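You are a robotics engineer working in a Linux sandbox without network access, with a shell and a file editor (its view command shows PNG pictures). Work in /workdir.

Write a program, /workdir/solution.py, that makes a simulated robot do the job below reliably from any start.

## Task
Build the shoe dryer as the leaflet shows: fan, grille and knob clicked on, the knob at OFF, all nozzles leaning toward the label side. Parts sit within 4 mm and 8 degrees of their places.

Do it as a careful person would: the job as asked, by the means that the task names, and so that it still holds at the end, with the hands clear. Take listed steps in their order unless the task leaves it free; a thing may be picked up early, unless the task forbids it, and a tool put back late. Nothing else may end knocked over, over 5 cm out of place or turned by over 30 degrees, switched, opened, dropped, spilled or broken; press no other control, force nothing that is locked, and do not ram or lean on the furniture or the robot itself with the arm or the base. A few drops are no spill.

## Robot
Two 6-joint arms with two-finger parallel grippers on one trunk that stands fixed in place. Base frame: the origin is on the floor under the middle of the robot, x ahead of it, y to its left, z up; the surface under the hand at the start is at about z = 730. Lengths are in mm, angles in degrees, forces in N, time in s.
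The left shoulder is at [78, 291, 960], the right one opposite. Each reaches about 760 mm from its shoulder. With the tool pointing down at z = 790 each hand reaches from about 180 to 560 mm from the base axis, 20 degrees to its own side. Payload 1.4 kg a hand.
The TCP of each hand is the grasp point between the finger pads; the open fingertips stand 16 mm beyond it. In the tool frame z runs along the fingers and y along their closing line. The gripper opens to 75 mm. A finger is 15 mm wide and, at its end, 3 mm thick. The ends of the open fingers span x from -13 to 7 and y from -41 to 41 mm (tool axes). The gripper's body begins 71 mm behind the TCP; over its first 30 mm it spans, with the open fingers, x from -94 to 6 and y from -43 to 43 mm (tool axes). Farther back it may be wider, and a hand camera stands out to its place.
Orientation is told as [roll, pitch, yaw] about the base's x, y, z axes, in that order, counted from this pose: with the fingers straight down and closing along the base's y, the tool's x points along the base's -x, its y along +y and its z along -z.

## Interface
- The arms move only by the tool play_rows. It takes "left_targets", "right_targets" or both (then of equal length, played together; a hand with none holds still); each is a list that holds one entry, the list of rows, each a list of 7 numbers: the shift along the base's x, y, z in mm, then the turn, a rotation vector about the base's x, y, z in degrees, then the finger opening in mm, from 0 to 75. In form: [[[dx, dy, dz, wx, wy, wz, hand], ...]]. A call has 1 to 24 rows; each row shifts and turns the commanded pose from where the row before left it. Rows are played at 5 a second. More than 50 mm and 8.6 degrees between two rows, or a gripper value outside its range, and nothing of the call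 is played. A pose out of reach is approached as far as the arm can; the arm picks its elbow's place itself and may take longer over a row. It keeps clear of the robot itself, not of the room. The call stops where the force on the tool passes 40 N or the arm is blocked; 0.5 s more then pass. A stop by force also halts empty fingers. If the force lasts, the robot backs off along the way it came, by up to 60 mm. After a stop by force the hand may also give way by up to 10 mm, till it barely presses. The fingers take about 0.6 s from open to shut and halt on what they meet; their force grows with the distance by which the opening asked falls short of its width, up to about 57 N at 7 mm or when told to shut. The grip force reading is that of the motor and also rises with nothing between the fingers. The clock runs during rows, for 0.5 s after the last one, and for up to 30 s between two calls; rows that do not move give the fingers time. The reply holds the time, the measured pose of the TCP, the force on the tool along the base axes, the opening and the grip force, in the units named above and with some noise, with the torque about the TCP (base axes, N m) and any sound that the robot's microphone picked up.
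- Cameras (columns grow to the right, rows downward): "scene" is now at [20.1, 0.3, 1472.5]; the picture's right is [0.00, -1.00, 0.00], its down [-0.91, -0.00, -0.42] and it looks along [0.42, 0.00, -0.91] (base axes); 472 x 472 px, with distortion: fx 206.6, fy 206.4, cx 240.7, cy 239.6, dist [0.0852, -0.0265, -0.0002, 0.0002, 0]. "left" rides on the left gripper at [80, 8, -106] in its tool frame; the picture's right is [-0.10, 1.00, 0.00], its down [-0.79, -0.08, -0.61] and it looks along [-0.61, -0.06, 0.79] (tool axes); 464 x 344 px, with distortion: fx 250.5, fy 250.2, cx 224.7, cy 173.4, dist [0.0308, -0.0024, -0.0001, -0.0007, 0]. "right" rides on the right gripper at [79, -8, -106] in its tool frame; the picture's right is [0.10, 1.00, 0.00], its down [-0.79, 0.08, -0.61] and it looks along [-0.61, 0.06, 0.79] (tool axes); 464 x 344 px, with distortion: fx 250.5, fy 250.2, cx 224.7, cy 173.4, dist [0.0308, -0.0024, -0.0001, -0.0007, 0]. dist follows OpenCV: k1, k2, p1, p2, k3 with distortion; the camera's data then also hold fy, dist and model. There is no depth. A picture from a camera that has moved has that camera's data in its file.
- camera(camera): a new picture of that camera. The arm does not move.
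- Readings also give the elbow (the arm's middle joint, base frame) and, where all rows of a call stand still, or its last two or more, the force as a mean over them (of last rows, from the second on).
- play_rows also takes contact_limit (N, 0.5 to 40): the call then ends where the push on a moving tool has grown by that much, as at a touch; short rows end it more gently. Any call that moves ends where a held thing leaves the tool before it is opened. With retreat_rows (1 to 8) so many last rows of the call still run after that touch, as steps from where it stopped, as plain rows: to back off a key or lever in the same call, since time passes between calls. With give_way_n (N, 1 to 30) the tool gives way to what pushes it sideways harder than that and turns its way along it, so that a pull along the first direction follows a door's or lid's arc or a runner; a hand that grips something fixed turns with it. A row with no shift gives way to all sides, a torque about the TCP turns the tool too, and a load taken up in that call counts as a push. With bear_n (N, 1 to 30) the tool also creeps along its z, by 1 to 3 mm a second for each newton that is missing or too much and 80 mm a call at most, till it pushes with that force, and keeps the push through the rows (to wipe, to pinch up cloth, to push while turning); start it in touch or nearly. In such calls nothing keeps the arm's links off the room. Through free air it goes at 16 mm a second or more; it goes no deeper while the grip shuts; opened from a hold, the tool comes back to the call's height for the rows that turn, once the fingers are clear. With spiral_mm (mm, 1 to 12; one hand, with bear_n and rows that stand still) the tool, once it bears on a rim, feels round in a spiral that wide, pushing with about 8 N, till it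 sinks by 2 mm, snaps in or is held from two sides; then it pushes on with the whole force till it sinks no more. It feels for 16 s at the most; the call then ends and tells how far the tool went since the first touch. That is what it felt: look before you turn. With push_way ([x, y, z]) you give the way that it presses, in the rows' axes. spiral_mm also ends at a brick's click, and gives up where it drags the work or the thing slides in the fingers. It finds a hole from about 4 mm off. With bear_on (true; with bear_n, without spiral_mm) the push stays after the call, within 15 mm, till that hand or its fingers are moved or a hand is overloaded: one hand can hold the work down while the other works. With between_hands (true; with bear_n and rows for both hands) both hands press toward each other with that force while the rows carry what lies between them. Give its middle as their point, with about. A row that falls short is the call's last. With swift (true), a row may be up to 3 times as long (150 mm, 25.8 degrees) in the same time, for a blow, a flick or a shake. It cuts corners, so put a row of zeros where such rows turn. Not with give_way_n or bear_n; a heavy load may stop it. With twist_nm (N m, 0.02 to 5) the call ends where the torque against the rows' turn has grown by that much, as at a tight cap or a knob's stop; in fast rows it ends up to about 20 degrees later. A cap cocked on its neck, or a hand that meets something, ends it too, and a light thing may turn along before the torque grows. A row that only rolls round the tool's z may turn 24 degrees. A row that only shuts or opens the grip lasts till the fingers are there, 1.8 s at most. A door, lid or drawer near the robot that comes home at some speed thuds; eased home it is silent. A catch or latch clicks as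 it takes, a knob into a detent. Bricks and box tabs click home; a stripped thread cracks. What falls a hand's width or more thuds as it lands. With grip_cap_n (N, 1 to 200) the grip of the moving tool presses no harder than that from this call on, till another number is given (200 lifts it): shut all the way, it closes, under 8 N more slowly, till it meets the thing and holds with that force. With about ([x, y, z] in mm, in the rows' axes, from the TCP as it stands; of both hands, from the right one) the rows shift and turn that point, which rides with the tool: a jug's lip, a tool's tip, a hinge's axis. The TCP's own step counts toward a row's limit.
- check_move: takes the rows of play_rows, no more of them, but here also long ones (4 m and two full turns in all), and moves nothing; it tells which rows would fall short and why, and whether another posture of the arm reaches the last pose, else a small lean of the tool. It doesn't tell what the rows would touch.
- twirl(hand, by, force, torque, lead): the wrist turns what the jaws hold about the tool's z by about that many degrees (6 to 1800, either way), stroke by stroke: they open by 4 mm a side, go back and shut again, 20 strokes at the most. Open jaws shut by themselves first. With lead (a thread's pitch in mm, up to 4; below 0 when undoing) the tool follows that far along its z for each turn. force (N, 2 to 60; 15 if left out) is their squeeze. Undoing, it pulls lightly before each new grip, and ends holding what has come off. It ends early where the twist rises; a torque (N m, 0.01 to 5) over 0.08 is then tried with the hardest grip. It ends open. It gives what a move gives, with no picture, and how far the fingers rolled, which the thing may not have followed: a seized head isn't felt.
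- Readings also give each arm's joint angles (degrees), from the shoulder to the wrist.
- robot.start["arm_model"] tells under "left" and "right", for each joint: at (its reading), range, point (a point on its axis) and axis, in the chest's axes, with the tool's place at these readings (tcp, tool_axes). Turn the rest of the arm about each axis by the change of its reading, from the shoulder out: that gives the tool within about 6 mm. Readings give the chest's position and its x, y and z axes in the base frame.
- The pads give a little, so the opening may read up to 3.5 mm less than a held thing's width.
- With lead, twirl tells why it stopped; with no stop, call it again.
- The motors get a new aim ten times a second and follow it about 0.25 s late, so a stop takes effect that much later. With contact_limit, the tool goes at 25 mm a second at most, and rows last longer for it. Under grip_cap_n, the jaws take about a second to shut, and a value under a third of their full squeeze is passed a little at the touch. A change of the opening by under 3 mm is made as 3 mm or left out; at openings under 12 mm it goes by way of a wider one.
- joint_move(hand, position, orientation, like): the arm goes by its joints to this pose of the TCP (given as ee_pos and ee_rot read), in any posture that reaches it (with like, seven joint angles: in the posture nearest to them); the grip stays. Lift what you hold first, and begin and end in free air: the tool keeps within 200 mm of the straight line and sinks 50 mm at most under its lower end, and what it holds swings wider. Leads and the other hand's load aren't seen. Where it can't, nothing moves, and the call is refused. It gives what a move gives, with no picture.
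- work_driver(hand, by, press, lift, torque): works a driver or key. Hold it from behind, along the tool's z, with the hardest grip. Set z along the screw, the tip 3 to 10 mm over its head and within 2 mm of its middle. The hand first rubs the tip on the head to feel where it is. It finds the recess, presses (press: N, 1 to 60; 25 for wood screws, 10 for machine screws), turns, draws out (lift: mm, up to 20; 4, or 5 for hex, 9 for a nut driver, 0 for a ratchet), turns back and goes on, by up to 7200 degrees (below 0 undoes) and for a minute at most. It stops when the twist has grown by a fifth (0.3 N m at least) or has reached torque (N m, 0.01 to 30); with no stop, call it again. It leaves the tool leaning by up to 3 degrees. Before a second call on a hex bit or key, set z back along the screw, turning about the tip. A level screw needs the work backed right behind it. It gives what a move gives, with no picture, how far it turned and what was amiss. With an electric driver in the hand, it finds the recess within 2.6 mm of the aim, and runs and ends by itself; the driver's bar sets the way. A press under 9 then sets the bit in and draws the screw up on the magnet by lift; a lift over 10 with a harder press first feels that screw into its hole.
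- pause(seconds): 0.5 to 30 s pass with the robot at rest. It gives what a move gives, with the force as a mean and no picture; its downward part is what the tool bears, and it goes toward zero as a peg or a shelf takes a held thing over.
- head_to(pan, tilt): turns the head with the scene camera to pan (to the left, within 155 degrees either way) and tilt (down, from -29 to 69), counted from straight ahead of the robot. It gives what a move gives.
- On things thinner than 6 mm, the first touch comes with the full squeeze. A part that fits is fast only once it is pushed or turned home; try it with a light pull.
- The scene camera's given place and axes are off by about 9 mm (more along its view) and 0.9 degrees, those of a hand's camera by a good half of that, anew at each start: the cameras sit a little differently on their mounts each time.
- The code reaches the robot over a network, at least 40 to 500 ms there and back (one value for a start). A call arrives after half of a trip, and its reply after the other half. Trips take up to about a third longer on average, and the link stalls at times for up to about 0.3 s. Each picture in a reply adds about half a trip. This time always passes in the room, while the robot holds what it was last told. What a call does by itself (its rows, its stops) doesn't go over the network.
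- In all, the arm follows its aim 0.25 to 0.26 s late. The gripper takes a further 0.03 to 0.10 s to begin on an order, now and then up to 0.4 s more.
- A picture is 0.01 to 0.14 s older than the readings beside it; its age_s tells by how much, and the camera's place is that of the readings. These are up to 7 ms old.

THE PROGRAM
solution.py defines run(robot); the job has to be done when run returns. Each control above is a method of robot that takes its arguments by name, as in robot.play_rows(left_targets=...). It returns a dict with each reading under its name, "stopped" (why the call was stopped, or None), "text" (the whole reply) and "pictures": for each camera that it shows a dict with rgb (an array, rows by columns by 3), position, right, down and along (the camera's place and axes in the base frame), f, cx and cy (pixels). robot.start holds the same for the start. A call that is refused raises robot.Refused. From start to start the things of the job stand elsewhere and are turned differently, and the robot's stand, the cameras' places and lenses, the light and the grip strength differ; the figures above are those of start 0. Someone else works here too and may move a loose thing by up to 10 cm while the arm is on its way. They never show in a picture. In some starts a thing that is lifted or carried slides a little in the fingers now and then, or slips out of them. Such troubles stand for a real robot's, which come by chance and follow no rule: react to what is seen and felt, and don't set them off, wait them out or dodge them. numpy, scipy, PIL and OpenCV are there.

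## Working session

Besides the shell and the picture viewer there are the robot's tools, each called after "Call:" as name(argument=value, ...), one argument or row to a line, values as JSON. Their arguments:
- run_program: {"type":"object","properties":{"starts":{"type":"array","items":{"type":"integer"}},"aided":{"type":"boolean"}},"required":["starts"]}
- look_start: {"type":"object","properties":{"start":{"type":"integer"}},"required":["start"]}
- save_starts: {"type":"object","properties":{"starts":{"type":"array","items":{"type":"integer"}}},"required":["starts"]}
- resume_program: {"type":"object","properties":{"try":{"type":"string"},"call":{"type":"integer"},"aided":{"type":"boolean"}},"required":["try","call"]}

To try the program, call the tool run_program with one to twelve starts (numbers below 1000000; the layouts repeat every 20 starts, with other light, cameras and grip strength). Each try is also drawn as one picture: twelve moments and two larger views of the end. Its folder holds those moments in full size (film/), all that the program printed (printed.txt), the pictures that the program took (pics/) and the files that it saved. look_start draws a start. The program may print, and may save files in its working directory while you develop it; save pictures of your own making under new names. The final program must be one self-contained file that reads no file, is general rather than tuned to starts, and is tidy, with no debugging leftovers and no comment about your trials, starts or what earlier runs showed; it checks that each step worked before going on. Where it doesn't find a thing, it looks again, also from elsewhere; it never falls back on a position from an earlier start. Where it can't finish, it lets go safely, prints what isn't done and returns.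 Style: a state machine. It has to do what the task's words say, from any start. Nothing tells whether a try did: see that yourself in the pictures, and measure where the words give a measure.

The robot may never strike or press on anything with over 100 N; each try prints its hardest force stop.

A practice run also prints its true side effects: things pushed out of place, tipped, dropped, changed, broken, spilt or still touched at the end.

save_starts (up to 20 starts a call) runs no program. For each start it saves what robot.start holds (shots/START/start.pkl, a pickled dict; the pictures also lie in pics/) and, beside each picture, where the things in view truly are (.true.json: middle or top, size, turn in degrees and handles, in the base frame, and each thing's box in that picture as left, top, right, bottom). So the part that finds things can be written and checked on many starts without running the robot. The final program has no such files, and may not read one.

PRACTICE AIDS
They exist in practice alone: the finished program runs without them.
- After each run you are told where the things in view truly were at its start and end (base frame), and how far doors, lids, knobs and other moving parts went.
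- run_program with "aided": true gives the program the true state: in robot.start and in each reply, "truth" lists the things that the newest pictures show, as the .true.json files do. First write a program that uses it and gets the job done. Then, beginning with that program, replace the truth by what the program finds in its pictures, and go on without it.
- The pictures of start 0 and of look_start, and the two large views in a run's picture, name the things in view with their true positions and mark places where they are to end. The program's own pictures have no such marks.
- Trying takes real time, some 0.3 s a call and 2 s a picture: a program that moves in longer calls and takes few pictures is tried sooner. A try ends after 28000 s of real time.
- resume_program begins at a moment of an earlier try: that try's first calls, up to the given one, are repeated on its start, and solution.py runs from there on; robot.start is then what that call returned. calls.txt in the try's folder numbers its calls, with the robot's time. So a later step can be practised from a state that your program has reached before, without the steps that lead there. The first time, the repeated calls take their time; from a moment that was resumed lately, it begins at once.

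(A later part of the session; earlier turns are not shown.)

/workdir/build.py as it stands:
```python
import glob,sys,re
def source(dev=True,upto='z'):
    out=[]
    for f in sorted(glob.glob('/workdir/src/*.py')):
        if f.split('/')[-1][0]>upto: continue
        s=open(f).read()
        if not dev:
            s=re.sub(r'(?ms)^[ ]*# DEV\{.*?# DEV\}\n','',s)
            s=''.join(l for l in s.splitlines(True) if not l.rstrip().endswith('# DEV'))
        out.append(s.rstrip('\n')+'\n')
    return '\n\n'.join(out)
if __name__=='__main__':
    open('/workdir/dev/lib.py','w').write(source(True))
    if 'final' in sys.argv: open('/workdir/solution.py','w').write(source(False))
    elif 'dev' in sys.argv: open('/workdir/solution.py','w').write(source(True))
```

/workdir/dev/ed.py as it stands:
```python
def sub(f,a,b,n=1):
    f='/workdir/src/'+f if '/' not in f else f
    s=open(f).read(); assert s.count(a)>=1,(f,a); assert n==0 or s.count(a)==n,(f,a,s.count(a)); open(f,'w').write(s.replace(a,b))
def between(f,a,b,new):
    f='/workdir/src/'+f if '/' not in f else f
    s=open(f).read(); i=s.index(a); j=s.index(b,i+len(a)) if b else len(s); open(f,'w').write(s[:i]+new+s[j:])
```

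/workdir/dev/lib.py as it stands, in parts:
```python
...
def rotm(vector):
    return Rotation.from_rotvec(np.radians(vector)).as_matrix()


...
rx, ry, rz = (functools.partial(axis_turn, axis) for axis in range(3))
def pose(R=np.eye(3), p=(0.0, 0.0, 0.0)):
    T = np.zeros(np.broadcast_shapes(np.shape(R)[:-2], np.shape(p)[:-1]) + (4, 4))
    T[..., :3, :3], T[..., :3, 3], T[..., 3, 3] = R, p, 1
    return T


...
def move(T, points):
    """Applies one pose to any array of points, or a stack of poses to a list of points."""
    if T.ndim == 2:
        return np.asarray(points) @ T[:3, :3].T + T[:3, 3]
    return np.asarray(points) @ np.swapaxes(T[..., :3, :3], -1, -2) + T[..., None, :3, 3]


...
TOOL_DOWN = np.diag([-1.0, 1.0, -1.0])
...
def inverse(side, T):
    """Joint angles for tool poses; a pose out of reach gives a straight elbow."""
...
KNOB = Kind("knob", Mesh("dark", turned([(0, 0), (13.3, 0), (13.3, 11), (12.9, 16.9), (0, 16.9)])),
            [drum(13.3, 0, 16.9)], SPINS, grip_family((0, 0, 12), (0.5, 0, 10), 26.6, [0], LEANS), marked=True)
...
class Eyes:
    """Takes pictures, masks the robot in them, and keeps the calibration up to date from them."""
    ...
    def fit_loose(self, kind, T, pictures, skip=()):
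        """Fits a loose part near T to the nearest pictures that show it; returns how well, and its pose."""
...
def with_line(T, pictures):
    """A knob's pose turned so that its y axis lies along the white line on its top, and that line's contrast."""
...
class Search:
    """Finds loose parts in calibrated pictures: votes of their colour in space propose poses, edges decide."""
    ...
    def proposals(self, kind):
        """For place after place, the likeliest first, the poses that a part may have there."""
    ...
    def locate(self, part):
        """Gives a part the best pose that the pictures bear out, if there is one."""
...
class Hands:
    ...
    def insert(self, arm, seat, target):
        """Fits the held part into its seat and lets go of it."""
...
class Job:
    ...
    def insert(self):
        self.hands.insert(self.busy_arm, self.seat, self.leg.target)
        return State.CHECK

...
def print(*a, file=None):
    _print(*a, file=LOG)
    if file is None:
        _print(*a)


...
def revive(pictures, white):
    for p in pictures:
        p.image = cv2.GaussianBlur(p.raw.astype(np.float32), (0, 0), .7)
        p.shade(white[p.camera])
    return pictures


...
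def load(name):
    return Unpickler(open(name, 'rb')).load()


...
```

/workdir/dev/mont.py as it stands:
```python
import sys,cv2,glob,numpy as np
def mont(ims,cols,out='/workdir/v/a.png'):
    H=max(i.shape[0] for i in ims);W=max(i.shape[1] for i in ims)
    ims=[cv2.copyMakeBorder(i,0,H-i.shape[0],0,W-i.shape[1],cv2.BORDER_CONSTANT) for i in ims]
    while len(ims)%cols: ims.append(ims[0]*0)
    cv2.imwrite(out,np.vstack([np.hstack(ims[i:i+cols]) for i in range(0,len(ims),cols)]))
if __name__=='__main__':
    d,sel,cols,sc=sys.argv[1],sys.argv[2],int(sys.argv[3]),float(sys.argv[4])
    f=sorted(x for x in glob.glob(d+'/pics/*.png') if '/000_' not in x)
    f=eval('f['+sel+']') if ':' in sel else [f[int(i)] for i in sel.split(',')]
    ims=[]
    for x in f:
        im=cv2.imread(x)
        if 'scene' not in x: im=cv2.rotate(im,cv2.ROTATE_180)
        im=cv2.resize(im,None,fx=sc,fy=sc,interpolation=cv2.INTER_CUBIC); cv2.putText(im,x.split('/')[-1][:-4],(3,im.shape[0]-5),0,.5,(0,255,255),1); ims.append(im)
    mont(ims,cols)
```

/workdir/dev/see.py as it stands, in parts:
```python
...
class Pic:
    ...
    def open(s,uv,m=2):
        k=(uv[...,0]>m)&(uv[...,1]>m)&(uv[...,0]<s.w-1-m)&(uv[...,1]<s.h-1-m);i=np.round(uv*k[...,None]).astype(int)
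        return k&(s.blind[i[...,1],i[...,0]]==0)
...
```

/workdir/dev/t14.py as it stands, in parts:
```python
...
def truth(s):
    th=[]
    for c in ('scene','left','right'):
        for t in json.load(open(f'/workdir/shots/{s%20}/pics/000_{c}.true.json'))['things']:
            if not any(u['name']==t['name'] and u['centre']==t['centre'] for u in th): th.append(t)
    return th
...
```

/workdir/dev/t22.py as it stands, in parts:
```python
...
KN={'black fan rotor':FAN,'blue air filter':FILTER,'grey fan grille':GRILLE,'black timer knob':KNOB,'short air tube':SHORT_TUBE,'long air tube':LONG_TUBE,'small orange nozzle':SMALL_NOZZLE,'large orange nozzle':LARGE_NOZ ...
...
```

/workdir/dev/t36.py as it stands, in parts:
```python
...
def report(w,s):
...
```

```bash
cd /workdir && cat src/z_dev.py | sed -n 1,135p | grep -n "def " ; ls runs/038_start12 | head -80; ls runs/*/find*.pkl; cat dev/t47.py dev/t49.py; nproc; free -g
```

```text
5:def show(picture, items, label):
27:def kind_named(name):
35:    def __init__(self, robot, calls=0):
38:    def __getattr__(self, name):
42:        def call(**kw):
48:    def __reduce__(self):
55:def the_robot(calls):
62:    def write(self, text):
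72:def print(*a, file=None):
78:def strip(pictures):
85:def revive(pictures, white):
92:def save(obj, name):
99:def note(job):
110:def dump(job, pictures):
115:    def find_class(self, module, name):
119:def load(name):
123:def resumed(robot):
calls.txt
dbg_000.jpg
dbg_001.jpg
dbg_002.jpg
dbg_003.jpg
dbg_004.jpg
dbg_005.jpg
dbg_006.jpg
dbg_007.jpg
dbg_008.jpg
dbg_009.jpg
dbg_010.jpg
dbg_011.jpg
dbg_012.jpg
dbg_013.jpg
dbg_014.jpg
dbg_015.jpg
film
film.png
find152.pkl
log.txt
pics
printed.txt
solution.py
state155.pkl
state179.pkl
state223.pkl
state244.pkl
state270.pkl
state292.pkl
state327.pkl
state66.pkl
runs/031_start11/find1017.pkl
runs/031_start11/find1035.pkl
runs/031_start11/find1053.pkl
runs/031_start11/find1073.pkl
runs/031_start11/find141.pkl
runs/031_start11/find175.pkl
runs/031_start11/find226.pkl
runs/031_start11/find256.pkl
runs/031_start11/find319.pkl
runs/031_start11/find343.pkl
runs/031_start11/find405.pkl
runs/031_start11/find436.pkl
runs/031_start11/find465.pkl
runs/031_start11/find483.pkl
runs/031_start11/find503.pkl
runs/031_start11/find568.pkl
runs/031_start11/find586.pkl
runs/031_start11/find614.pkl
runs/031_start11/find669.pkl
runs/031_start11/find695.pkl
runs/031_start11/find730.pkl
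runs/031_start11/find778.pkl
runs/031_start11/find788.pkl
runs/031_start11/find847.pkl
runs/031_start11/find867.pkl
runs/031_start11/find913.pkl
runs/031_start11/find932.pkl
runs/031_start11/find951.pkl
runs/031_start11/find969.pkl
runs/031_start11/find987.pkl
runs/033_start11/find256.pkl
runs/033_start11/find306.pkl
runs/033_start11/find362.pkl
runs/033_start11/find385.pkl
runs/033_start11/find464.pkl
runs/033_start11/find521.pkl
runs/034_start11/find1110.pkl
runs/034_start11/find1173.pkl
runs/034_start11/find1237.pkl
runs/037_start10/find123.pkl
runs/037_start10/find185.pkl
runs/037_start18/find139.pkl
runs/037_start18/find500.pkl
runs/038_start1/find131.pkl
runs/038_start1/find279.pkl
runs/038_start12/find152.pkl
runs/038_start18/find150.pkl
runs/038_start18/find302.pkl
runs/038_start18/find356.pkl
runs/038_start18/find420.pkl
runs/038_start18/find440.pkl
runs/038_start18/find506.pkl
runs/038_start18/find569.pkl
runs/038_start4/find133.pkl
runs/038_start4/find981.pkl
from t36 import *
from mont import mont
import lib,json,glob
def pic(job,run,f,side,opening):
    f=f'/workdir/runs/{run}/pics/{f}';d=json.load(open(f[:-4]+'.json'));d['rgb']=cv2.imread(f)[...,::-1];p=Picture(side,d);p.postures={};p.opening=opening;p.joints=inverse(side,p.told@inv(job.rig.told_mount[side]));job.eyes.prepare(p);return p
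def draw(p,items):
    im=(255*(p.raw[...,::-1]/255.)**.7).astype(np.uint8);im=cv2.resize(im,None,fx=2,fy=2,interpolation=cv2.INTER_CUBIC)
    for meshes,T,col in items:
        M=Match(p,meshes,T,2,spacing=3)
        for u in (p.pixel(move(T,M.points))+.5)*2-.5: cv2.circle(im,(int(round(u[0])),int(round(u[1]))),1,col,-1)
    return cv2.rotate(im,cv2.ROTATE_180)
if __name__=='__main__':
    run='038_start4';job=lib.load(f'/workdir/runs/{run}/state938.pkl');arm=job.busy_arm;H=arm.held.T;back=inv(job.rig.mount[arm.side])
    fs=sorted([f.split('/')[-1] for f in glob.glob(f'/workdir/runs/{run}/pics/*left.png')],key=lambda f:int(f.split('_')[0]));print(fs[-32:])
    ims=[]
    for f in sys.argv[1:]:
        p=pic(job,run,f+'_left.png','left',43);ims.append(draw(p,[(LARGE_NOZZLE.meshes,back@H,(0,255,0)),(LARGE_NOZZLE.meshes,back@stepped(H,np.array([8.8,-.1,6,0,6.7,-.2])),(255,0,0))]))
    if ims: mont(ims,2)
from t47 import *
run=sys.argv[1];w,white,P=lib.load(f'/workdir/runs/{run}/{sys.argv[2]}');revive(P,white);c=np.array(eval(sys.argv[3]),float);R=float(sys.argv[4]) if len(sys.argv)>4 else 35
ims=[]
for p in sorted(P,key=lambda p:norm(p.T[:3,3]-c))[:14]:
    uv=p.project(c[None]);d=norm(p.T[:3,3]-c)
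    if p.sees(uv)[0] and move(inv(p.T),c)[2]>0:
        r=int(R*p.focal[0]/d);im=cv2.getRectSubPix(p.raw[...,::-1].copy(),(2*r,2*r),tuple(map(float,uv[0])));im=cv2.resize((255*(im/255.)**.6).astype(np.uint8),(260,260),interpolation=cv2.INTER_CUBIC)
        im=cv2.rotate(im,cv2.ROTATE_180) if p.camera!='scene' else im;cv2.putText(im,str((p.T[:3,3]-c).round().astype(int)),(2,14),0,.5,(0,255,255));ims.append(im)
mont(ims[:8],4)
2
               total        used        free      shared  buff/cache   available
Mem:               3           0           3           0           0           3
Swap:              0           0           0
```

```bash
cd /workdir && sed -n 150,258p src/d_vision.py
```

```text
        """How each miss changes with a small twist of the meshes' frame."""
        points = move(T, self.points)
        pull = self.across * self.picture.focal / points[:, 2:]
        pull = np.c_[pull, -dot(pull, points[:, :2]) / points[:, 2]] @ T[:3, :3]
        return np.c_[pull, np.radians(np.cross(self.points, pull))]

    def hits(self, T, swell=0.0):
        """How well each silhouette point lies on an edge of the picture."""
        return (ramp(self.weight, 0, 0.3) * (abs(self.miss(T, swell)) < 1))[self.rim]

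    def tones(self, T, colour):
        """How much of a colour there is just inside each silhouette point."""
        inside = self.picture.pixel(move(T, self.points[self.rim])) - 2.5 * self.across[self.rim]
        return self.picture.sample(self.picture.tones[colour], inside[None])[0] if len(inside) else np.zeros(0)


class Fit:
    """Refines the pose of meshes against the edges of one or more views.

    A view is (picture, pose of the outer frame in its camera, other meshes posed in that camera,
    slack), where slack is how far that camera's place may be off. Blur may also swell or shrink
    each silhouette a little. The doubt is a covariance of twists of the meshes' own frame about
    the prior pose.
    """

    SWELL = 0.4

    def __init__(self, views, meshes, start, doubt, reaches=(6, 4, 3, 2, 2), prior=None, select=None):
        self.T, prior = start, start if prior is None else prior
        stiffness = np.linalg.inv(doubt)
        slips = np.zeros((len(views), 4))
        for reach in reaches:
            matches = [Match(picture, meshes, shifted(frame @ self.T, slip[:3]), reach, others, select)
                       for (picture, frame, others, _), slip in zip(views, slips)]
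            for sharpen in (3, 5, 8):
                self._improve(views, matches, slips, max(0.4, reach / sharpen), prior, stiffness)
        self.matches = [(match, shifted(view[1] @ self.T, slip[:3]), slip[3]) for view, match, slip in zip(views, matches, slips)]
        self.hits = np.concatenate([match.hits(T, swell) for match, T, swell in self.matches])
        self.count, self.quality = len(self.hits), self.hits.sum() / max(len(self.hits), 1)
        self.doubt = np.linalg.inv(self.information + stiffness)

    def merit(self, colour):
        """Silhouette points that lie on an edge, less those that neither do nor have the colour."""
        tones = np.concatenate([match.tones(T, colour) for match, T, _ in self.matches])
        return np.sum(self.hits - 1.5 * (1 - self.hits) * (1 - tones))

    def _improve(self, views, matches, slips, sigma, prior, stiffness):
        self.information, gradient, couplings = np.zeros((6, 6)), np.zeros(6), []
        for (_, frame, _, slack), match, slip in zip(views, matches, slips):
            T, tight = shifted(frame @ self.T, slip[:3]), np.array([slack, slack, slack, self.SWELL]) ** -2
            miss, slopes = match.miss(T, slip[3]), match.slopes(T)
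            weight = match.weight / (1 + (miss / sigma) ** 2) ** 1.5 / (2 * sigma) ** 2
            slopes = np.c_[slopes, slopes[:, :3] @ T[:3, :3].T, match.rim]
            H, g = slopes.T @ (slopes * weight[:, None]), slopes.T @ (weight * miss)
            give = np.linalg.inv(H[6:, 6:] + np.diag(tight))
            own = give @ (g[6:] + slip * tight)
            self.information += H[:6, :6] - H[:6, 6:] @ give @ H[6:, :6]
            gradient += g[:6] - H[:6, 6:] @ own
            couplings.append((own, give @ H[6:, :6]))
        step = -np.linalg.solve(self.information + stiffness, gradient + stiffness @ untwist(inv(prior) @ self.T))
        self.T = self.T @ twist(step)
        for slip, (own, coupling) in zip(slips, couplings):
            slip -= own + coupling @ step


def spread(*sigmas):
    return np.diag(np.array(sigmas, float) ** 2)


def spread_about(point, *sigmas):
    """Covariance of twists whose turns go about a point."""
    lever = np.eye(6)
    lever[:3, 3:] = np.radians(np.cross(point, np.eye(3)).T)
    return lever @ spread(*sigmas) @ lever.T


def spread_in_room(T, point, *sigmas):
    """Covariance of twists of a frame at T, from shifts and turns about a point along the outer axes."""
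    turn, lever = np.kron(np.eye(2), T[:3, :3].T), np.eye(6)
    lever[:3, 3:] = np.radians(np.cross(point, np.eye(3)).T)
    return lever @ turn @ spread(*sigmas) @ turn.T @ lever.T


def outline_scores(picture, meshes, T, poses, blur=2.5):
    """For poses near T: how steeply each mesh's colour falls off across its silhouette."""
    scores = []
    for mesh in meshes:
        points, normals, rim = mesh.outline(inv(T)[:3, 3], 7 / picture.focal[0])
        use = rim & (move(T, points)[:, 2] > 20)
        points, normals = points[use], normals[use]
        if len(points):
            across = unit(picture.pixel(move(T, points + 0.3 * normals)) - picture.pixel(move(T, points)))
            tone = cv2.GaussianBlur(picture.tones[mesh.colour], (0, 0), blur)
            slope = np.dstack([cv2.Sobel(tone, cv2.CV_32F, 1, 0), cv2.Sobel(tone, cv2.CV_32F, 0, 1)]) * blur / 8
            slope[picture.blind > 0] = 0
            found = cv2.remap(slope, picture.pixel(move(poses, points)).astype(np.float32), None, cv2.INTER_LINEAR)
            scores.append(np.tanh(-dot(found, across) / 0.12).sum(1))
    return sum(scores, np.zeros(len(poses)))


def search_pose(picture, meshes, T, doubt, rng, rounds=3, count=1500):
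    """The pose about T, within the doubt, whose silhouette suits the picture best."""
    best, scale = np.zeros((1, 6)), 1.0
    for _ in range(rounds):
        noise = rng.multivariate_normal(np.zeros(6), doubt, count, method="eigh")
        tries = np.vstack([best, best[rng.integers(len(best), size=count)] + scale * noise])
        scores = outline_scores(picture, meshes, T, T @ twist(tries), 1.5 + 2.5 * scale)
        best, scale = tries[np.argsort(-scores)[:12]], scale * 0.4
    return T @ twist(best[0])
```

```bash
cd /workdir/dev && cat > t50.py <<'E'
from t36 import *
import lib,io
from mont import mont
def getfind(name):
    w,white,P=lib.load('/workdir/runs/'+name); revive(P,white)
    e=Eyes(None,w,{},np.random.default_rng(int(os.environ.get('SEED',0))));e.white=white
    return w,e,P
if __name__=='__main__':
    w,e,P=getfind(sys.argv[1]);S=Search(e,P)
    for p in w.parts:
        if p.T is None and p.kind is KNOB:
            for poses in itertools.islice(S.proposals(KNOB),2):
                for T in poses:
                    q,U=e.fit_loose(KNOB,T,P);print(move(T,KNOB.centre).round(),T[:3,2].round(2),'->',round(q,2),move(U,KNOB.centre).round(),U[:3,2].round(2))
                print()
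            break
        elif p.T is None: S.locate(p)
    print([t for t in truth(12) if 'knob' in t['name']])
    c=move(U,KNOB.centre)
    import pickle
E
sed -i 's/^import lib,io/import lib,io,os/' t50.py; python3 t50.py 038_start12/find152.pkl 2>&1 | tail -30
```

```text
[ 257. -260.  743.] [1.   0.01 0.  ] -> 0.43 [ 258. -259.  743.] [ 1.   -0.01 -0.  ]
[ 258. -258.  748.] [-0.03 -1.    0.  ] -> 0.49 [ 258. -260.  746.] [-0.01 -1.   -0.02]
[ 258. -261.  748.] [0.03 1.   0.  ] -> 0.53 [ 259. -260.  746.] [0.03 1.   0.05]
[ 258. -260.  745.] [ 0.51 -0.32  0.8 ] -> 0.56 [ 259. -260.  745.] [ 0.41 -0.42  0.81]
[ 259. -260.  748.] [ 0.  0. -1.] -> 0.57 [ 260. -261.  744.] [ 0.12  0.03 -0.99]

[204. 180. 738.] [ 0.  0. -1.] -> 0.03 [204. 180. 738.] [-0. -0. -1.]
[203. 181. 738.] [0. 0. 1.] -> 0.06 [203. 181. 738.] [0. 0. 1.]
[202. 180. 743.] [-0.06 -1.    0.  ] -> 0.08 [201. 181. 743.] [ 0.01 -1.    0.  ]
[203. 177. 743.] [0.03 1.   0.  ] -> 0.1 [201. 176. 743.] [ 0.04  1.   -0.  ]
[203. 178. 743.] [ 1.   -0.02  0.  ] -> 0.14 [206. 178. 743.] [ 1.    0.02 -0.  ]

[{'name': 'black timer knob', 'centre': [262.0, -261.0, 745.0], 'size': [27.0, 27.0, 17.0], 'yaw': 91.0, 'tilt': 37, 'foot_top_z': [730.0, 760.0], 'box': [288, 272, 296, 279]}]
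```

```bash
cd /workdir/dev && cat > /tmp/a.py <<'E'
import sys;sys.path.insert(0,'/workdir/dev')
from t50 import *
w,e,P=getfind('038_start12/find152.pkl')
c=np.array([260,-260,745.])
for tilt in (37,70):
  for h in range(0,360,45):
    R=rz(h)@ry(tilt);T=pose(R,c-R@KNOB.centre);t=time.time()
    q,U=e.fit_loose(KNOB,T,P);print(tilt,h,round(q,2),move(U,KNOB.centre).round(),U[:3,2].round(2),round(time.time()-t,2), round(with_line(U,P)[1],2))
E
python3 /tmp/a.py 2>&1 | grep -v line
```

```text
37 0 0.47 [ 259. -260.  744.] [0.56 0.03 0.83] 0.06 0.06
37 45 0.55 [ 258. -259.  745.] [0.34 0.55 0.76] 0.06 0.06
37 90 0.47 [ 260. -259.  745.] [0.04 0.58 0.82] 0.06 0.32
37 135 0.78 [ 259. -260.  744.] [-0.47  0.2   0.86] 0.06 1.77
37 180 0.89 [ 259. -260.  744.] [-0.6   0.02  0.8 ] 0.06 1.84
37 225 0.75 [ 259. -260.  745.] [-0.44 -0.13  0.89] 0.06 1.71
37 270 0.59 [ 258. -259.  746.] [-0.07 -0.52  0.85] 0.06 0.77
37 315 0.54 [ 259. -260.  745.] [ 0.32 -0.45  0.84] 0.06 0.24
70 0 0.42 [ 260. -260.  746.] [0.94 0.09 0.34] 0.05 0.13
70 45 0.66 [ 259. -259.  746.] [0.65 0.63 0.42] 0.05 0.16
70 90 0.45 [ 259. -260.  744.] [0.11 0.89 0.43] 0.06 0.11
70 135 0.37 [ 259. -260.  745.] [-0.73  0.64  0.24] 0.05 0.95
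70 180 0.71 [ 259. -260.  745.] [-0.81  0.02  0.59] 0.06 1.22
70 225 0.29 [ 260. -260.  743.] [-0.65 -0.66  0.39] 0.06 1.16
70 270 0.29 [ 260. -259.  743.] [-0.01 -0.93  0.36] 0.06 0.25
70 315 0.66 [ 260. -261.  745.] [ 0.56 -0.78  0.28] 0.05 0.1
```

```bash
cd /workdir && cat > /tmp/e1.py <<'E'
import sys;sys.path.insert(0,'/workdir/dev')
from ed import *
between('i_find.py','    def locate(self, part):',"        print('   ', kind.name, [round",'''    def _shaken(self, kind, best):
        """Tries to better a middling fit, given as quality and pose, from poses turned about the part's middle."""
        tilt, spin = np.degrees(9 / np.array([kind.radius, abs(kind.verts[:, 0]).max()]))
        for step in self.rng.normal(size=(30, 6)) * (1, 1, 1, tilt, tilt, spin):
            if not 0.3 < best[0] < 0.85:
                break
            start = best[1] @ pose(rotm(step[3:]), kind.centre + step[:3]) @ pose(p=-kind.centre)
            best = max(best, self.eyes.fit_loose(kind, start, self.pictures), key=lambda fit: fit[0] - 0.02 * (fit is not best))
        return best

    def locate(self, part):
        """Gives a part the best pose that the pictures bear out, if there is one."""
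        kind, results = part.kind, [(0, None)]
        for poses in itertools.islice(self.proposals(kind), 4):
            fits = [self.eyes.fit_loose(kind, T, self.pictures) for T in poses]
            results.append(self._shaken(kind, max([(0, None), *fits], key=lambda fit: fit[0])))
            if results[-1][0] > 0.7:
                break
        quality, T = max(results, key=lambda fit: fit[0])
''')
E
cat dev/ed.py; python3 /tmp/e1.py; sed -n '/def _shaken/,$p' src/i_find.py; python3 build.py
```

```text
def sub(f,a,b,n=1):
    f='/workdir/src/'+f if '/' not in f else f
    s=open(f).read(); assert s.count(a)>=1,(f,a); assert n==0 or s.count(a)==n,(f,a,s.count(a)); open(f,'w').write(s.replace(a,b))
def between(f,a,b,new):
    f='/workdir/src/'+f if '/' not in f else f
    s=open(f).read(); i=s.index(a); j=s.index(b,i+len(a)) if b else len(s); open(f,'w').write(s[:i]+new+s[j:])
    def _shaken(self, kind, best):
        """Tries to better a middling fit, given as quality and pose, from poses turned about the part's middle."""
        tilt, spin = np.degrees(9 / np.array([kind.radius, abs(kind.verts[:, 0]).max()]))
        for step in self.rng.normal(size=(30, 6)) * (1, 1, 1, tilt, tilt, spin):
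            if not 0.3 < best[0] < 0.85:
                break
            start = best[1] @ pose(rotm(step[3:]), kind.centre + step[:3]) @ pose(p=-kind.centre)
            best = max(best, self.eyes.fit_loose(kind, start, self.pictures), key=lambda fit: fit[0] - 0.02 * (fit is not best))
        return best

    def locate(self, part):
        """Gives a part the best pose that the pictures bear out, if there is one."""
        kind, results = part.kind, [(0, None)]
        for poses in itertools.islice(self.proposals(kind), 4):
            fits = [self.eyes.fit_loose(kind, T, self.pictures) for T in poses]
            results.append(self._shaken(kind, max([(0, None), *fits], key=lambda fit: fit[0])))
            if results[-1][0] > 0.7:
                break
        quality, T = max(results, key=lambda fit: fit[0])
        print('   ', kind.name, [round(float(r[0]), 2) for r in results[1:]], None if T is None else move(T, kind.centre).round(), file=LOG)  # DEV
        if quality > 0.52:
            part.T = T
            for hull in kind.hulls:
                self._clear(T, hull)
```

```bash
cd /workdir && cat > /tmp/e1.py <<'E'
import sys;sys.path.insert(0,'/workdir/dev')
from ed import *
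sub('i_find.py','''            best = max(best, self.eyes.fit_loose(kind, start, self.pictures), key=lambda fit: fit[0] - 0.02 * (fit is not best))
''','''            other = self.eyes.fit_loose(kind, start, self.pictures)
            best = other if other[0] > best[0] + 0.02 else best
''')
E
python3 /tmp/e1.py; python3 build.py; cd dev; cat > t51.py <<'E'
from t50 import *
for a in sys.argv[1:]:
    w,e,P=getfind(a);t=time.time();S=Search(e,P);print('==',a)
    for p in w.parts:
        if p.T is None: S.locate(p)
    print(round(time.time()-t,1));report(w,int(a.split('/')[0].split('start')[1]))
E
python3 t51.py 031_start11/find141.pkl 037_start10/find123.pkl 037_start18/find139.pkl 038_start1/find131.pkl 038_start12/find152.pkl 038_start18/find150.pkl 038_start4/find133.pkl 2>&1 | awk '/^    /{printf "%s;", $0; next}{print}' | sed 's/  */ /g'
```

```text
== 031_start11/find141.pkl
33.6
 OFF long tube [593.65 167.25 805.61] [5.65 0.25 0.61] 0 0
 OFF short tube [516.76 158.95 778. ] [5.76 0.95 1. ] 0 0
 OFF grille [ 334.05 -129.78 750.24] [4.05 2.22 1.24] 0 0
 OFF fan [278.56 89.54 755.02] [5.56 2.54 1.02] 0 0
 OFF knob [ 333.95 -204.77 749.16] [3.95 2.23 1.16] 0 0
 OFF large nozzle [416.01 342.08 771.07] [7.01 2.08 1.07] 0 0
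 OFF small nozzle [449.91 216.79 772.11] [5.91 1.79 1.11] 0 0
 OFF filter [294.82 -38.36 748.18] [4.82 2.64 1.18] 180 0
== 037_start10/find123.pkl
30.5
 OFF long tube [546.87 336.58 806.42] [3.87 0.58 1.42] 0 0
 OFF short tube [519.4 224.52 778.06] [4.4 0.52 1.06] 0 0
 OFF short tube [ 645.04 -343.15 745.54] [ 130.04 -567.15 -31.46] 90 0
 OFF large nozzle [454.61 340.23 780.52] [3.61 0.23 0.52] 0 0
 MISSING large nozzle
 OFF filter [306.99 143.48 747.9 ] [2.99 0.48 0.9 ] 6 0
== 037_start18/find139.pkl
26.3
== 038_start1/find131.pkl
34.0
 OFF knob [ 317.59 -138.4 747.99] [ 1.59 1.6 -0.01] 176 0
== 038_start12/find152.pkl
26.5
 OFF long tube [ 565.06 -475.93 804.7 ] [-3.94 1.07 -0.3 ] 0 0
 OFF knob [ 258.96 -259.63 744.2 ] [-3.04 1.37 -0.8 ] 141 37
 OFF large nozzle [ 432.07 -467.08 779.77] [-3.93 1.92 -0.23] 0 0
== 038_start18/find150.pkl
27.5
== 038_start4/find133.pkl
29.8
```

```bash
cd /workdir/dev && python3 - <<'E'
from t22 import *
for s in range(20):
    print(s,' '.join(f"{t['name'].split()[0][:2]}{t['name'].split()[-1][:3]}:{t['tilt']}@{int(t['centre'][0])},{int(t['centre'][1])}" for t in truth(s) if t['name'] in KN and t['tilt']>3 and not ('nozzle' in t['name'] and t['centre'][0]<560)))
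E
time python3 t48.py 0 1 2 3 4 5 6 7 8 9 10 11 12 13 14 15 16 17 18 19 2>&1 | cut -c1-200
```

```text
0 lotub:90@335,-451 grgri:17@261,-37
1 blfil:26@220,190
2 shtub:90@599,-188 lotub:90@327,-444 blrot:29@211,104
3 
4 grgri:18@271,-91
5 
6 blkno:87@264,-34
7 
8 grgri:20@320,-112
9 shtub:90@702,-270
10 
11 
12 blkno:37@262,-261
13 shtub:90@698,307
14 blfil:23@263,-98
15 blfil:19@209,167
16 blfil:21@211,257 shtub:90@598,-298 lotub:90@465,-480 grgri:16@210,-77
17 shtub:90@706,-365 blrot:23@308,39 blkno:85@305,-165
18 lotub:90@667,196
19 blfil:26@316,-94 lotub:90@733,222 grgri:18@314,-181
layout 0
layout 1
layout 2
layout 3
layout 4
layout 5
layout 6
   knob [264. -34. 743.] up [0.79 0.61 0.  ] z [-0.33  0.94  0.  ]
     src 65 0
        left -2.9 [ 0.27 -0.43 -0.86] [-2.3  2.6 13. ] floor/guard 1.5 [(-2.3, 'board')]
        left -4.7 [ 0.06 -0.51 -0.86] [-4.7 24.1 16.5] floor/guard 1.5 [(-4.7, 'board')]
        left -5.0 [ 0.12 -0.64 -0.76] [-5.  19.6 16.3] floor/guard 1.3 [(-5.0, 'board')]
     goal 227 184
layout 7
   small nozzle [416. 137. 761.] up [-0. -0.  1.] z [-0.  0.  1.]
     src 69 46
     goal 61 61
   large nozzle [406. 224. 744.] up [-0.    0.89  0.46] z [-0.86  0.21  0.46]
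     src 58 48
     goal 48 44
layout 8
   small nozzle [407. 139. 771.] up [-0. -0.  1.] z [-0.  0.  1.]
     src 71 49
     goal 0 0
layout 9
   short tube [ 702. -270.  743.] up [-0.  1.  0.] z [-0.99 -0.14  0.  ]
     src 70 0
        right -10.5 [ 0.76  0.11 -0.64] [-5.4 -5.  -5.9] floor/guard 2.3 [(-5.9, 'large nozzle'), (-5.7, 'large nozzle'), (-5.4, 'board')]
        right -10.5 [ 0.76  0.11 -0.64] [-5.4 -5.  -5.9] floor/guard 2.3 [(-5.9, 'large nozzle'), (-5.7, 'large nozzle'), (-5.4, 'board')]
        right -13.9 [ 0.76  0.11 -0.64] [-5.4 -8.4  2.7] floor/guard 2.3 [(-8.4, 'large nozzle'), (-7.6, 'large nozzle'), (-5.4, 'board')]
     goal 124 80
layout 10
layout 11
layout 12
layout 13
   short tube [698. 307. 743.] up [-0.  1.  0.] z [0.29 0.96 0.  ]
     src 45 0
        left -47.6 [0.73 0.68 0.  ] [-42.2 -42.1 -31.3] floor/guard -42.2 []
        left -47.7 [0.73 0.68 0.  ] [-46.5 -42.2 -37.9] floor/guard -42.3 [(-46.5, 'small nozzle'), (-45.8, 'small nozzle')]
        left -47.7 [ 0.8 -0.6  0. ] [-42.3 -42.2 -24. ] floor/guard -42.3 []
     goal 126 87
   small nozzle [ 512. -233.  761.] up [-0. -0.  1.] z [-0. -0.  1.]
     src 40 28
     goal 59 59
   large nozzle [484. 456. 744.] up [-0.    0.89  0.46] z [0.18 0.87 0.46]
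     src 84 64
     goal 46 46
   large nozzle [ 494. -383.  770.] up [-0. -0.  1.] z [-0. -0.  1.]
     src 75 54
     goal 38 38
layout 14
layout 15
layout 16
layout 17
   knob [ 305. -165.  743.] up [0.79 0.61 0.  ] z [-0.54  0.84  0.  ]
     src 126 0
        right -1.3 [ 0.29 -0.22 -0.93] [-1.3  5.1 16. ] floor/guard 2.2 [(-1.3, 'board')]
        left -2.0 [ 0.36 -0.36 -0.86] [-2.  18.4 22.7] floor/guard 1.5 [(-2.0, 'board')]
        right -2.0 [ 0.36 -0.36 -0.86] [-2.  18.4 22.7] floor/guard 1.5 [(-2.0, 'board')]
     goal 180 127
layout 18
layout 19
   long tube [733. 222. 747.] up [-0.  1.  0.] z [-0.31  0.95  0.  ]
     src 84 0
        left -44.4 [ 0.74 -0.67  0.  ] [-39.  -38.9 -30.1] floor/guard -39.0 []
        left -44.4 [ 0.74 -0.67  0.  ] [-39.  -38.9 -21.5] floor/guard -39.0 []
        left -44.5 [ 0.74 -0.67  0.  ] [-39.1 -39.  -21.5] floor/guard -39.1 []
     goal 215 86
real	2m19.686s
user	3m32.388s
sys	0m0.147s
```

```bash
cd /workdir && sed -n '/^# -.*the robot/,$p' src/a_geometry.py | head -120; grep -n "def reach" -A16 src/e_rig.py; grep -n "def aim" -A14 src/e_rig.py
```

```text
92:    def reach(self, side, T):
93-        """Rough joint readings for tool poses, and the degrees left to a limit, as read or truly."""
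94-        q = self.aim(side, T, rough=True)
95-        return q, np.minimum(joint_room(q), joint_room(q + self.state[self.ARM[side]][:6]))
96-
97-    def links(self, side, q):
98-        """Spheres round the arm's links at these joint readings."""
99-        arm = self.state[self.ARM[side]]
100-        centres, radii = arm_beads(side, q + arm[:6])
101-        return move(self._ends(side, arm)[0], centres), radii
102-
103-    def camera(self, picture, state=None):
104-        state = self.state if state is None else state
105-        if picture.camera == "scene":
106-            return picture.told @ twist(state[..., self.SCENE])
107-        return self.tool(picture.camera, picture.joints, state) @ self.mount[picture.camera]
108-
85:    def aim(self, side, T, rough=False):
86-        """The joint readings at which the tool truly has the pose T."""
87-        arm = self.state[self.ARM[side]]
88-        root, hand = self._ends(side, arm)
89-        q = inverse(side, inv(root) @ T @ inv(hand)) - arm[:6]
90-        return q if rough else q - self._give(side, q - self._give(side, q, arm), arm)
91-
92-    def reach(self, side, T):
93-        """Rough joint readings for tool poses, and the degrees left to a limit, as read or truly."""
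94-        q = self.aim(side, T, rough=True)
95-        return q, np.minimum(joint_room(q), joint_room(q + self.state[self.ARM[side]][:6]))
96-
97-    def links(self, side, q):
98-        """Spheres round the arm's links at these joint readings."""
99-        arm = self.state[self.ARM[side]]
```

```bash
cd /workdir && sed -n '88,180p' src/a_geometry.py; sed -n '/^def gripper_pieces/,$p' src/c_fixtures.py | head -70
```

```text
def stepped(T, step):
    step = np.asarray(step, float)
    return pose(rotm(step[..., 3:]) @ T[..., :3, :3], T[..., :3, 3] + step[..., :3])


def norm(v):
    return np.linalg.norm(v, axis=-1)


def unit(v):
    return v / (norm(v)[..., None] + 1e-12)


def dot(a, b):
    return np.einsum("...i,...i->...", a, b)


def angle_between(a, b):
    return np.degrees(np.arccos(np.clip(dot(unit(a), unit(b)), -1, 1)))


def turn_onto(a, b):
    """The shortest rotation that takes direction a to direction b."""
    return rotm(unit(np.cross(a + np.array([1e-6, 2e-6, 0]), b)) * angle_between(a, b))


def heading(v):
    return np.degrees(np.arctan2(v[..., 1], v[..., 0]))


# ---------------------------------------------------------------- arm kinematics
# Joints: heading, shoulder, elbow, wrist pitch, wrist swing, tool roll.

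SIDE = {"left": 1.0, "right": -1.0}
OTHER = {"left": "right", "right": "left"}
TOOL_DOWN = np.diag([-1.0, 1.0, -1.0])
UPPER_ARM = np.array([0.0, 0.0, 264.0])
FOREARM = np.array([245.0, 0.0, 60.0])
WRIST = np.array([0.0, 0.0, -74.0])
TOOL = np.array([44.0, 0.0, 166.3])
JOINT_LOW = np.array([-110.0, -60.0, 33.0, -88.0, -88.0, -118.0])
JOINT_HIGH = np.array([110.0, 118.0, 170.0, 88.0, 88.0, 118.0])


def arm_root(side):
    return np.array([60.0, 300.0 * SIDE[side], 960.0])


def arm_chain(side, q):
    """The tool's pose, the joints' places from shoulder to wrist, and the wrist swing's axis."""
    q = np.moveaxis(np.asarray(q, float), -1, 0)
    plane = rz(q[0])
    shoulder = arm_root(side) + 20 * plane[..., 0]
    elbow = shoulder + plane @ ry(q[1]) @ UPPER_ARM
    pitch = elbow + plane @ ry(q[1] + q[2] - 90) @ FOREARM
    link = plane @ ry(q[1] + q[2] + q[3] - 180)
    swing = pitch + link @ WRIST
    R = link @ rx(q[4]) @ rz(q[5]) @ TOOL_DOWN
    return pose(R, swing + R @ TOOL), (shoulder, elbow, pitch, swing), link[..., 0]


def forward(side, q):
    return arm_chain(side, q)[0]


def inverse(side, T):
    """Joint angles for tool poses; a pose out of reach gives a straight elbow."""
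    R = T[..., :3, :3]
    swing = T[..., :3, 3] - R @ TOOL - arm_root(side)
    plane = heading(swing)
    local = rz(-plane) @ R @ TOOL_DOWN
    pitch = np.degrees(np.arctan2(local[..., 0, 2], local[..., 2, 2]))
    drop = ry(pitch) @ WRIST
    out = np.hypot(swing[..., 0], swing[..., 1]) - 20 - drop[..., 0]
    up = swing[..., 2] - drop[..., 2]
    a, b = UPPER_ARM[2], norm(FOREARM)
    bend = np.arccos(np.clip((out ** 2 + up ** 2 - a * a - b * b) / (2 * a * b), -1, 1))
    shoulder = np.degrees(np.arctan2(out, up) - np.arctan2(b * np.sin(bend), a + b * np.cos(bend)))
    elbow = np.degrees(bend + np.arctan2(FOREARM[2], FOREARM[0]))
    side_tilt = np.degrees(np.arcsin(np.clip(-local[..., 1, 2], -1, 1)))
    roll = np.degrees(np.arctan2(local[..., 1, 0], local[..., 1, 1]))
    wrist = (pitch - shoulder - elbow) % 360 - 180
    return np.stack([plane, shoulder, elbow, wrist, side_tilt, roll], -1)


def joint_room(q):
    """Degrees left to the nearest joint limit."""
    return np.minimum(q - JOINT_LOW, JOINT_HIGH - q).min(-1)


def read_pose(reply, side):
    roll, pitch, yaw = reply[side + "_ee_rot"]
    return pose(rz(yaw) @ ry(pitch) @ rx(roll) @ TOOL_DOWN, reply[side + "_ee_pos"])
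def gripper_pieces(opening):
    """Convex pieces, in the tool frame, that cover the gripper in its own camera's picture."""
    rings = FINGER_RINGS + [0, opening / 2, 0]
    pieces = [rings[i:i + 2].reshape(-1, 3) * [1, side, 1] for i in range(4) for side in (1, -1)]
    pieces += [box((-100, 11), (side * (opening / 2 - 1), side * (opening / 2 + 26)), (-70, -51)) for side in (1, -1)]
    return pieces + [box((-100, 10), (-46, 46), (-90, -57)), box((-100, 0), (-45, 45), (-150, -85))]


def gripper_beads():
    """Spheres that cover the gripper, and how far each shifts along y with the opening."""
    rings = FINGER_RINGS[::-1]
    finger = [bead_sheet(rings[0, [k, k + 1]], rings[1, [k, k + 1]], 0.3, 4.5) for k in (-1, 1)]
    finger += [bead_sheet(rings[i, [k, k + 1]], rings[i + 1, [k, k + 1]], 1.0, 8) for i in (1, 2, 3) for k in (-1, 1)]
    finger += [bead_sheet([(3, 19, -62), (-88, 19, -62)], [(3, -20, -62), (-88, -20, -62)], 8.5, 13)]
    finger = np.vstack(finger)
    body = [bead_sheet([(-4, -33, -77), (-95, -33, -77)], [(-4, 33, -77), (-95, 33, -77)], 13, 18),
            beads((-88, -20, -95), (-88, 20, -95), 20, 20), beads((-44, 0, -105), (-44, 0, -185), 36, 20),
            beads((0, 0, -110), (64, 0, -120), 12, 12), beads((85, -8, -115), (85, 8, -115), 22, 16)]
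    shifts = np.r_[np.full(len(finger), 0.5), np.full(len(finger), -0.5), np.zeros(sum(map(len, body)))]
    return np.vstack([finger, finger * [1, -1, 1, 1], *body]), shifts


GRIPPER_BEADS, GRIPPER_SHIFTS = gripper_beads()


def gripper_spheres(opening):
    shifts = np.multiply.outer(np.minimum(opening, FULL_OPENING), GRIPPER_SHIFTS)
    return GRIPPER_BEADS + np.multiply.outer(shifts, [0, 1, 0, 0])


def arm_beads(side, q):
    """Spheres that cover the arm from the shoulder to the wrist's motors."""
    _, (shoulder, elbow, pitch, swing), outward = arm_chain(side, q)
    links = [(shoulder, elbow, 48, 6), (elbow, pitch, 56, 6), (pitch, pitch + 60 * outward, 42, 2),
             (swing + 45 * outward, swing + 80 * outward, 42, 2)]
    centres = np.concatenate([np.linspace(a, b, count, axis=-2) for a, b, _, count in links], -2)
    return centres, np.concatenate([np.full(count, radius) for _, _, radius, count in links])


TRUNK = Hull(box((-90, 162), (-437, 437), (788, 862)))
SHOULDERS = [Hull(np.vstack([oval(62, 62, z, *arm_root(side)[:2], count=12) for z in (860, 990)])) for side in SIDE]
# The robot keeps these corners of the fully opened gripper off its trunk, whatever the opening.
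GUARDED = np.vstack([box((10, -95), (-64, 64), (-70, -52)), box((7, -7), (-41, 41), [16])])

# The base's frame lies in the middle of its underside; its label side is -y.
BASE_TOP = 60.0
LARGE_SOCKETS = [(-55.0, 45.0), (55.0, 45.0)]
SMALL_SOCKETS = [(-108.0, -40.0), (108.0, -40.0)]
SOCKET_DEPTH = 16.0
WELL = (-32.0, -38.0)
WELL_RIM = BASE_TOP + 4.8
KNOB_SHAFT = (44.0, -42.0)


def base_mesh():
    top = rounded(137.2, 82.2, 19.7, BASE_TOP)
    wall = [rounded(140, 85, 22.6, z) for z in (8.5, BASE_TOP - 3.2)]
    floor = BASE_TOP - 20
    holes = [[oval(a - inset, b - inset, z, x, y) for inset, z in ((0, BASE_TOP), (0, floor), (2, floor), (2, floor - 0.1))]
             for a, b, places in ((22.2, 17.2, LARGE_SOCKETS), (17.2, 13.7, SMALL_SOCKETS)) for x, y in places]
    holes.append([oval(r, r, z, *WELL) for r, z in ((25.5, BASE_TOP), (25.5, WELL_RIM), (23, WELL_RIM), (23, 20))])
    shaft = [oval(3, 3, z, *KNOB_SHAFT, count=12) for z in (BASE_TOP, BASE_TOP + 10)]
    foot = solid([rounded(140, 85, 22.6, z) for z in (8.4, 8.5)])
    return Mesh("white", loft(wall + [top]), *map(loft, holes), solid(shaft), foot, plate(top, [h[0] for h in holes]))


# The board's frame lies in the middle of its underside, on the table.
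BOARD_SIZE = np.array([420.0, 160.0])
BOARD_TOP = 10.0
BLOCK_TOP = 28.0
```

```bash
cd /workdir/dev && python3 - <<'E'
from t22 import *
import pickle
st=pickle.load(open('/workdir/shots/0/start.pkl','rb'))
for j in st['arm_model']['left']['joints'] if 'joints' in st['arm_model']['left'] else st['arm_model']['left']: print(j)
for r in (600,620,640,660,680):
    out=[]
    for lim in (40,36,28,20):
      for roll in (0,):
        for tilt in range(0,90):
            T=pose(ry(-tilt)@rz(roll)@TOOL_DOWN,(60+r,300,748))@pose(p=(0,0,-8))
            q=inverse('left',T)
            if q[2]>lim: out.append((lim,tilt));break
    print(r,out)
E
```

```text
at
range
point
axis
slides
tcp
tool_axes
600 [(40, 29), (36, 28), (28, 26), (20, 26)]
620 [(40, 33), (36, 32), (28, 31), (20, 30)]
640 [(40, 38), (36, 37), (28, 36), (20, 35)]
660 [(40, 44), (36, 43), (28, 41), (20, 40)]
680 [(40, 49), (36, 48), (28, 46), (20, 46)]
```

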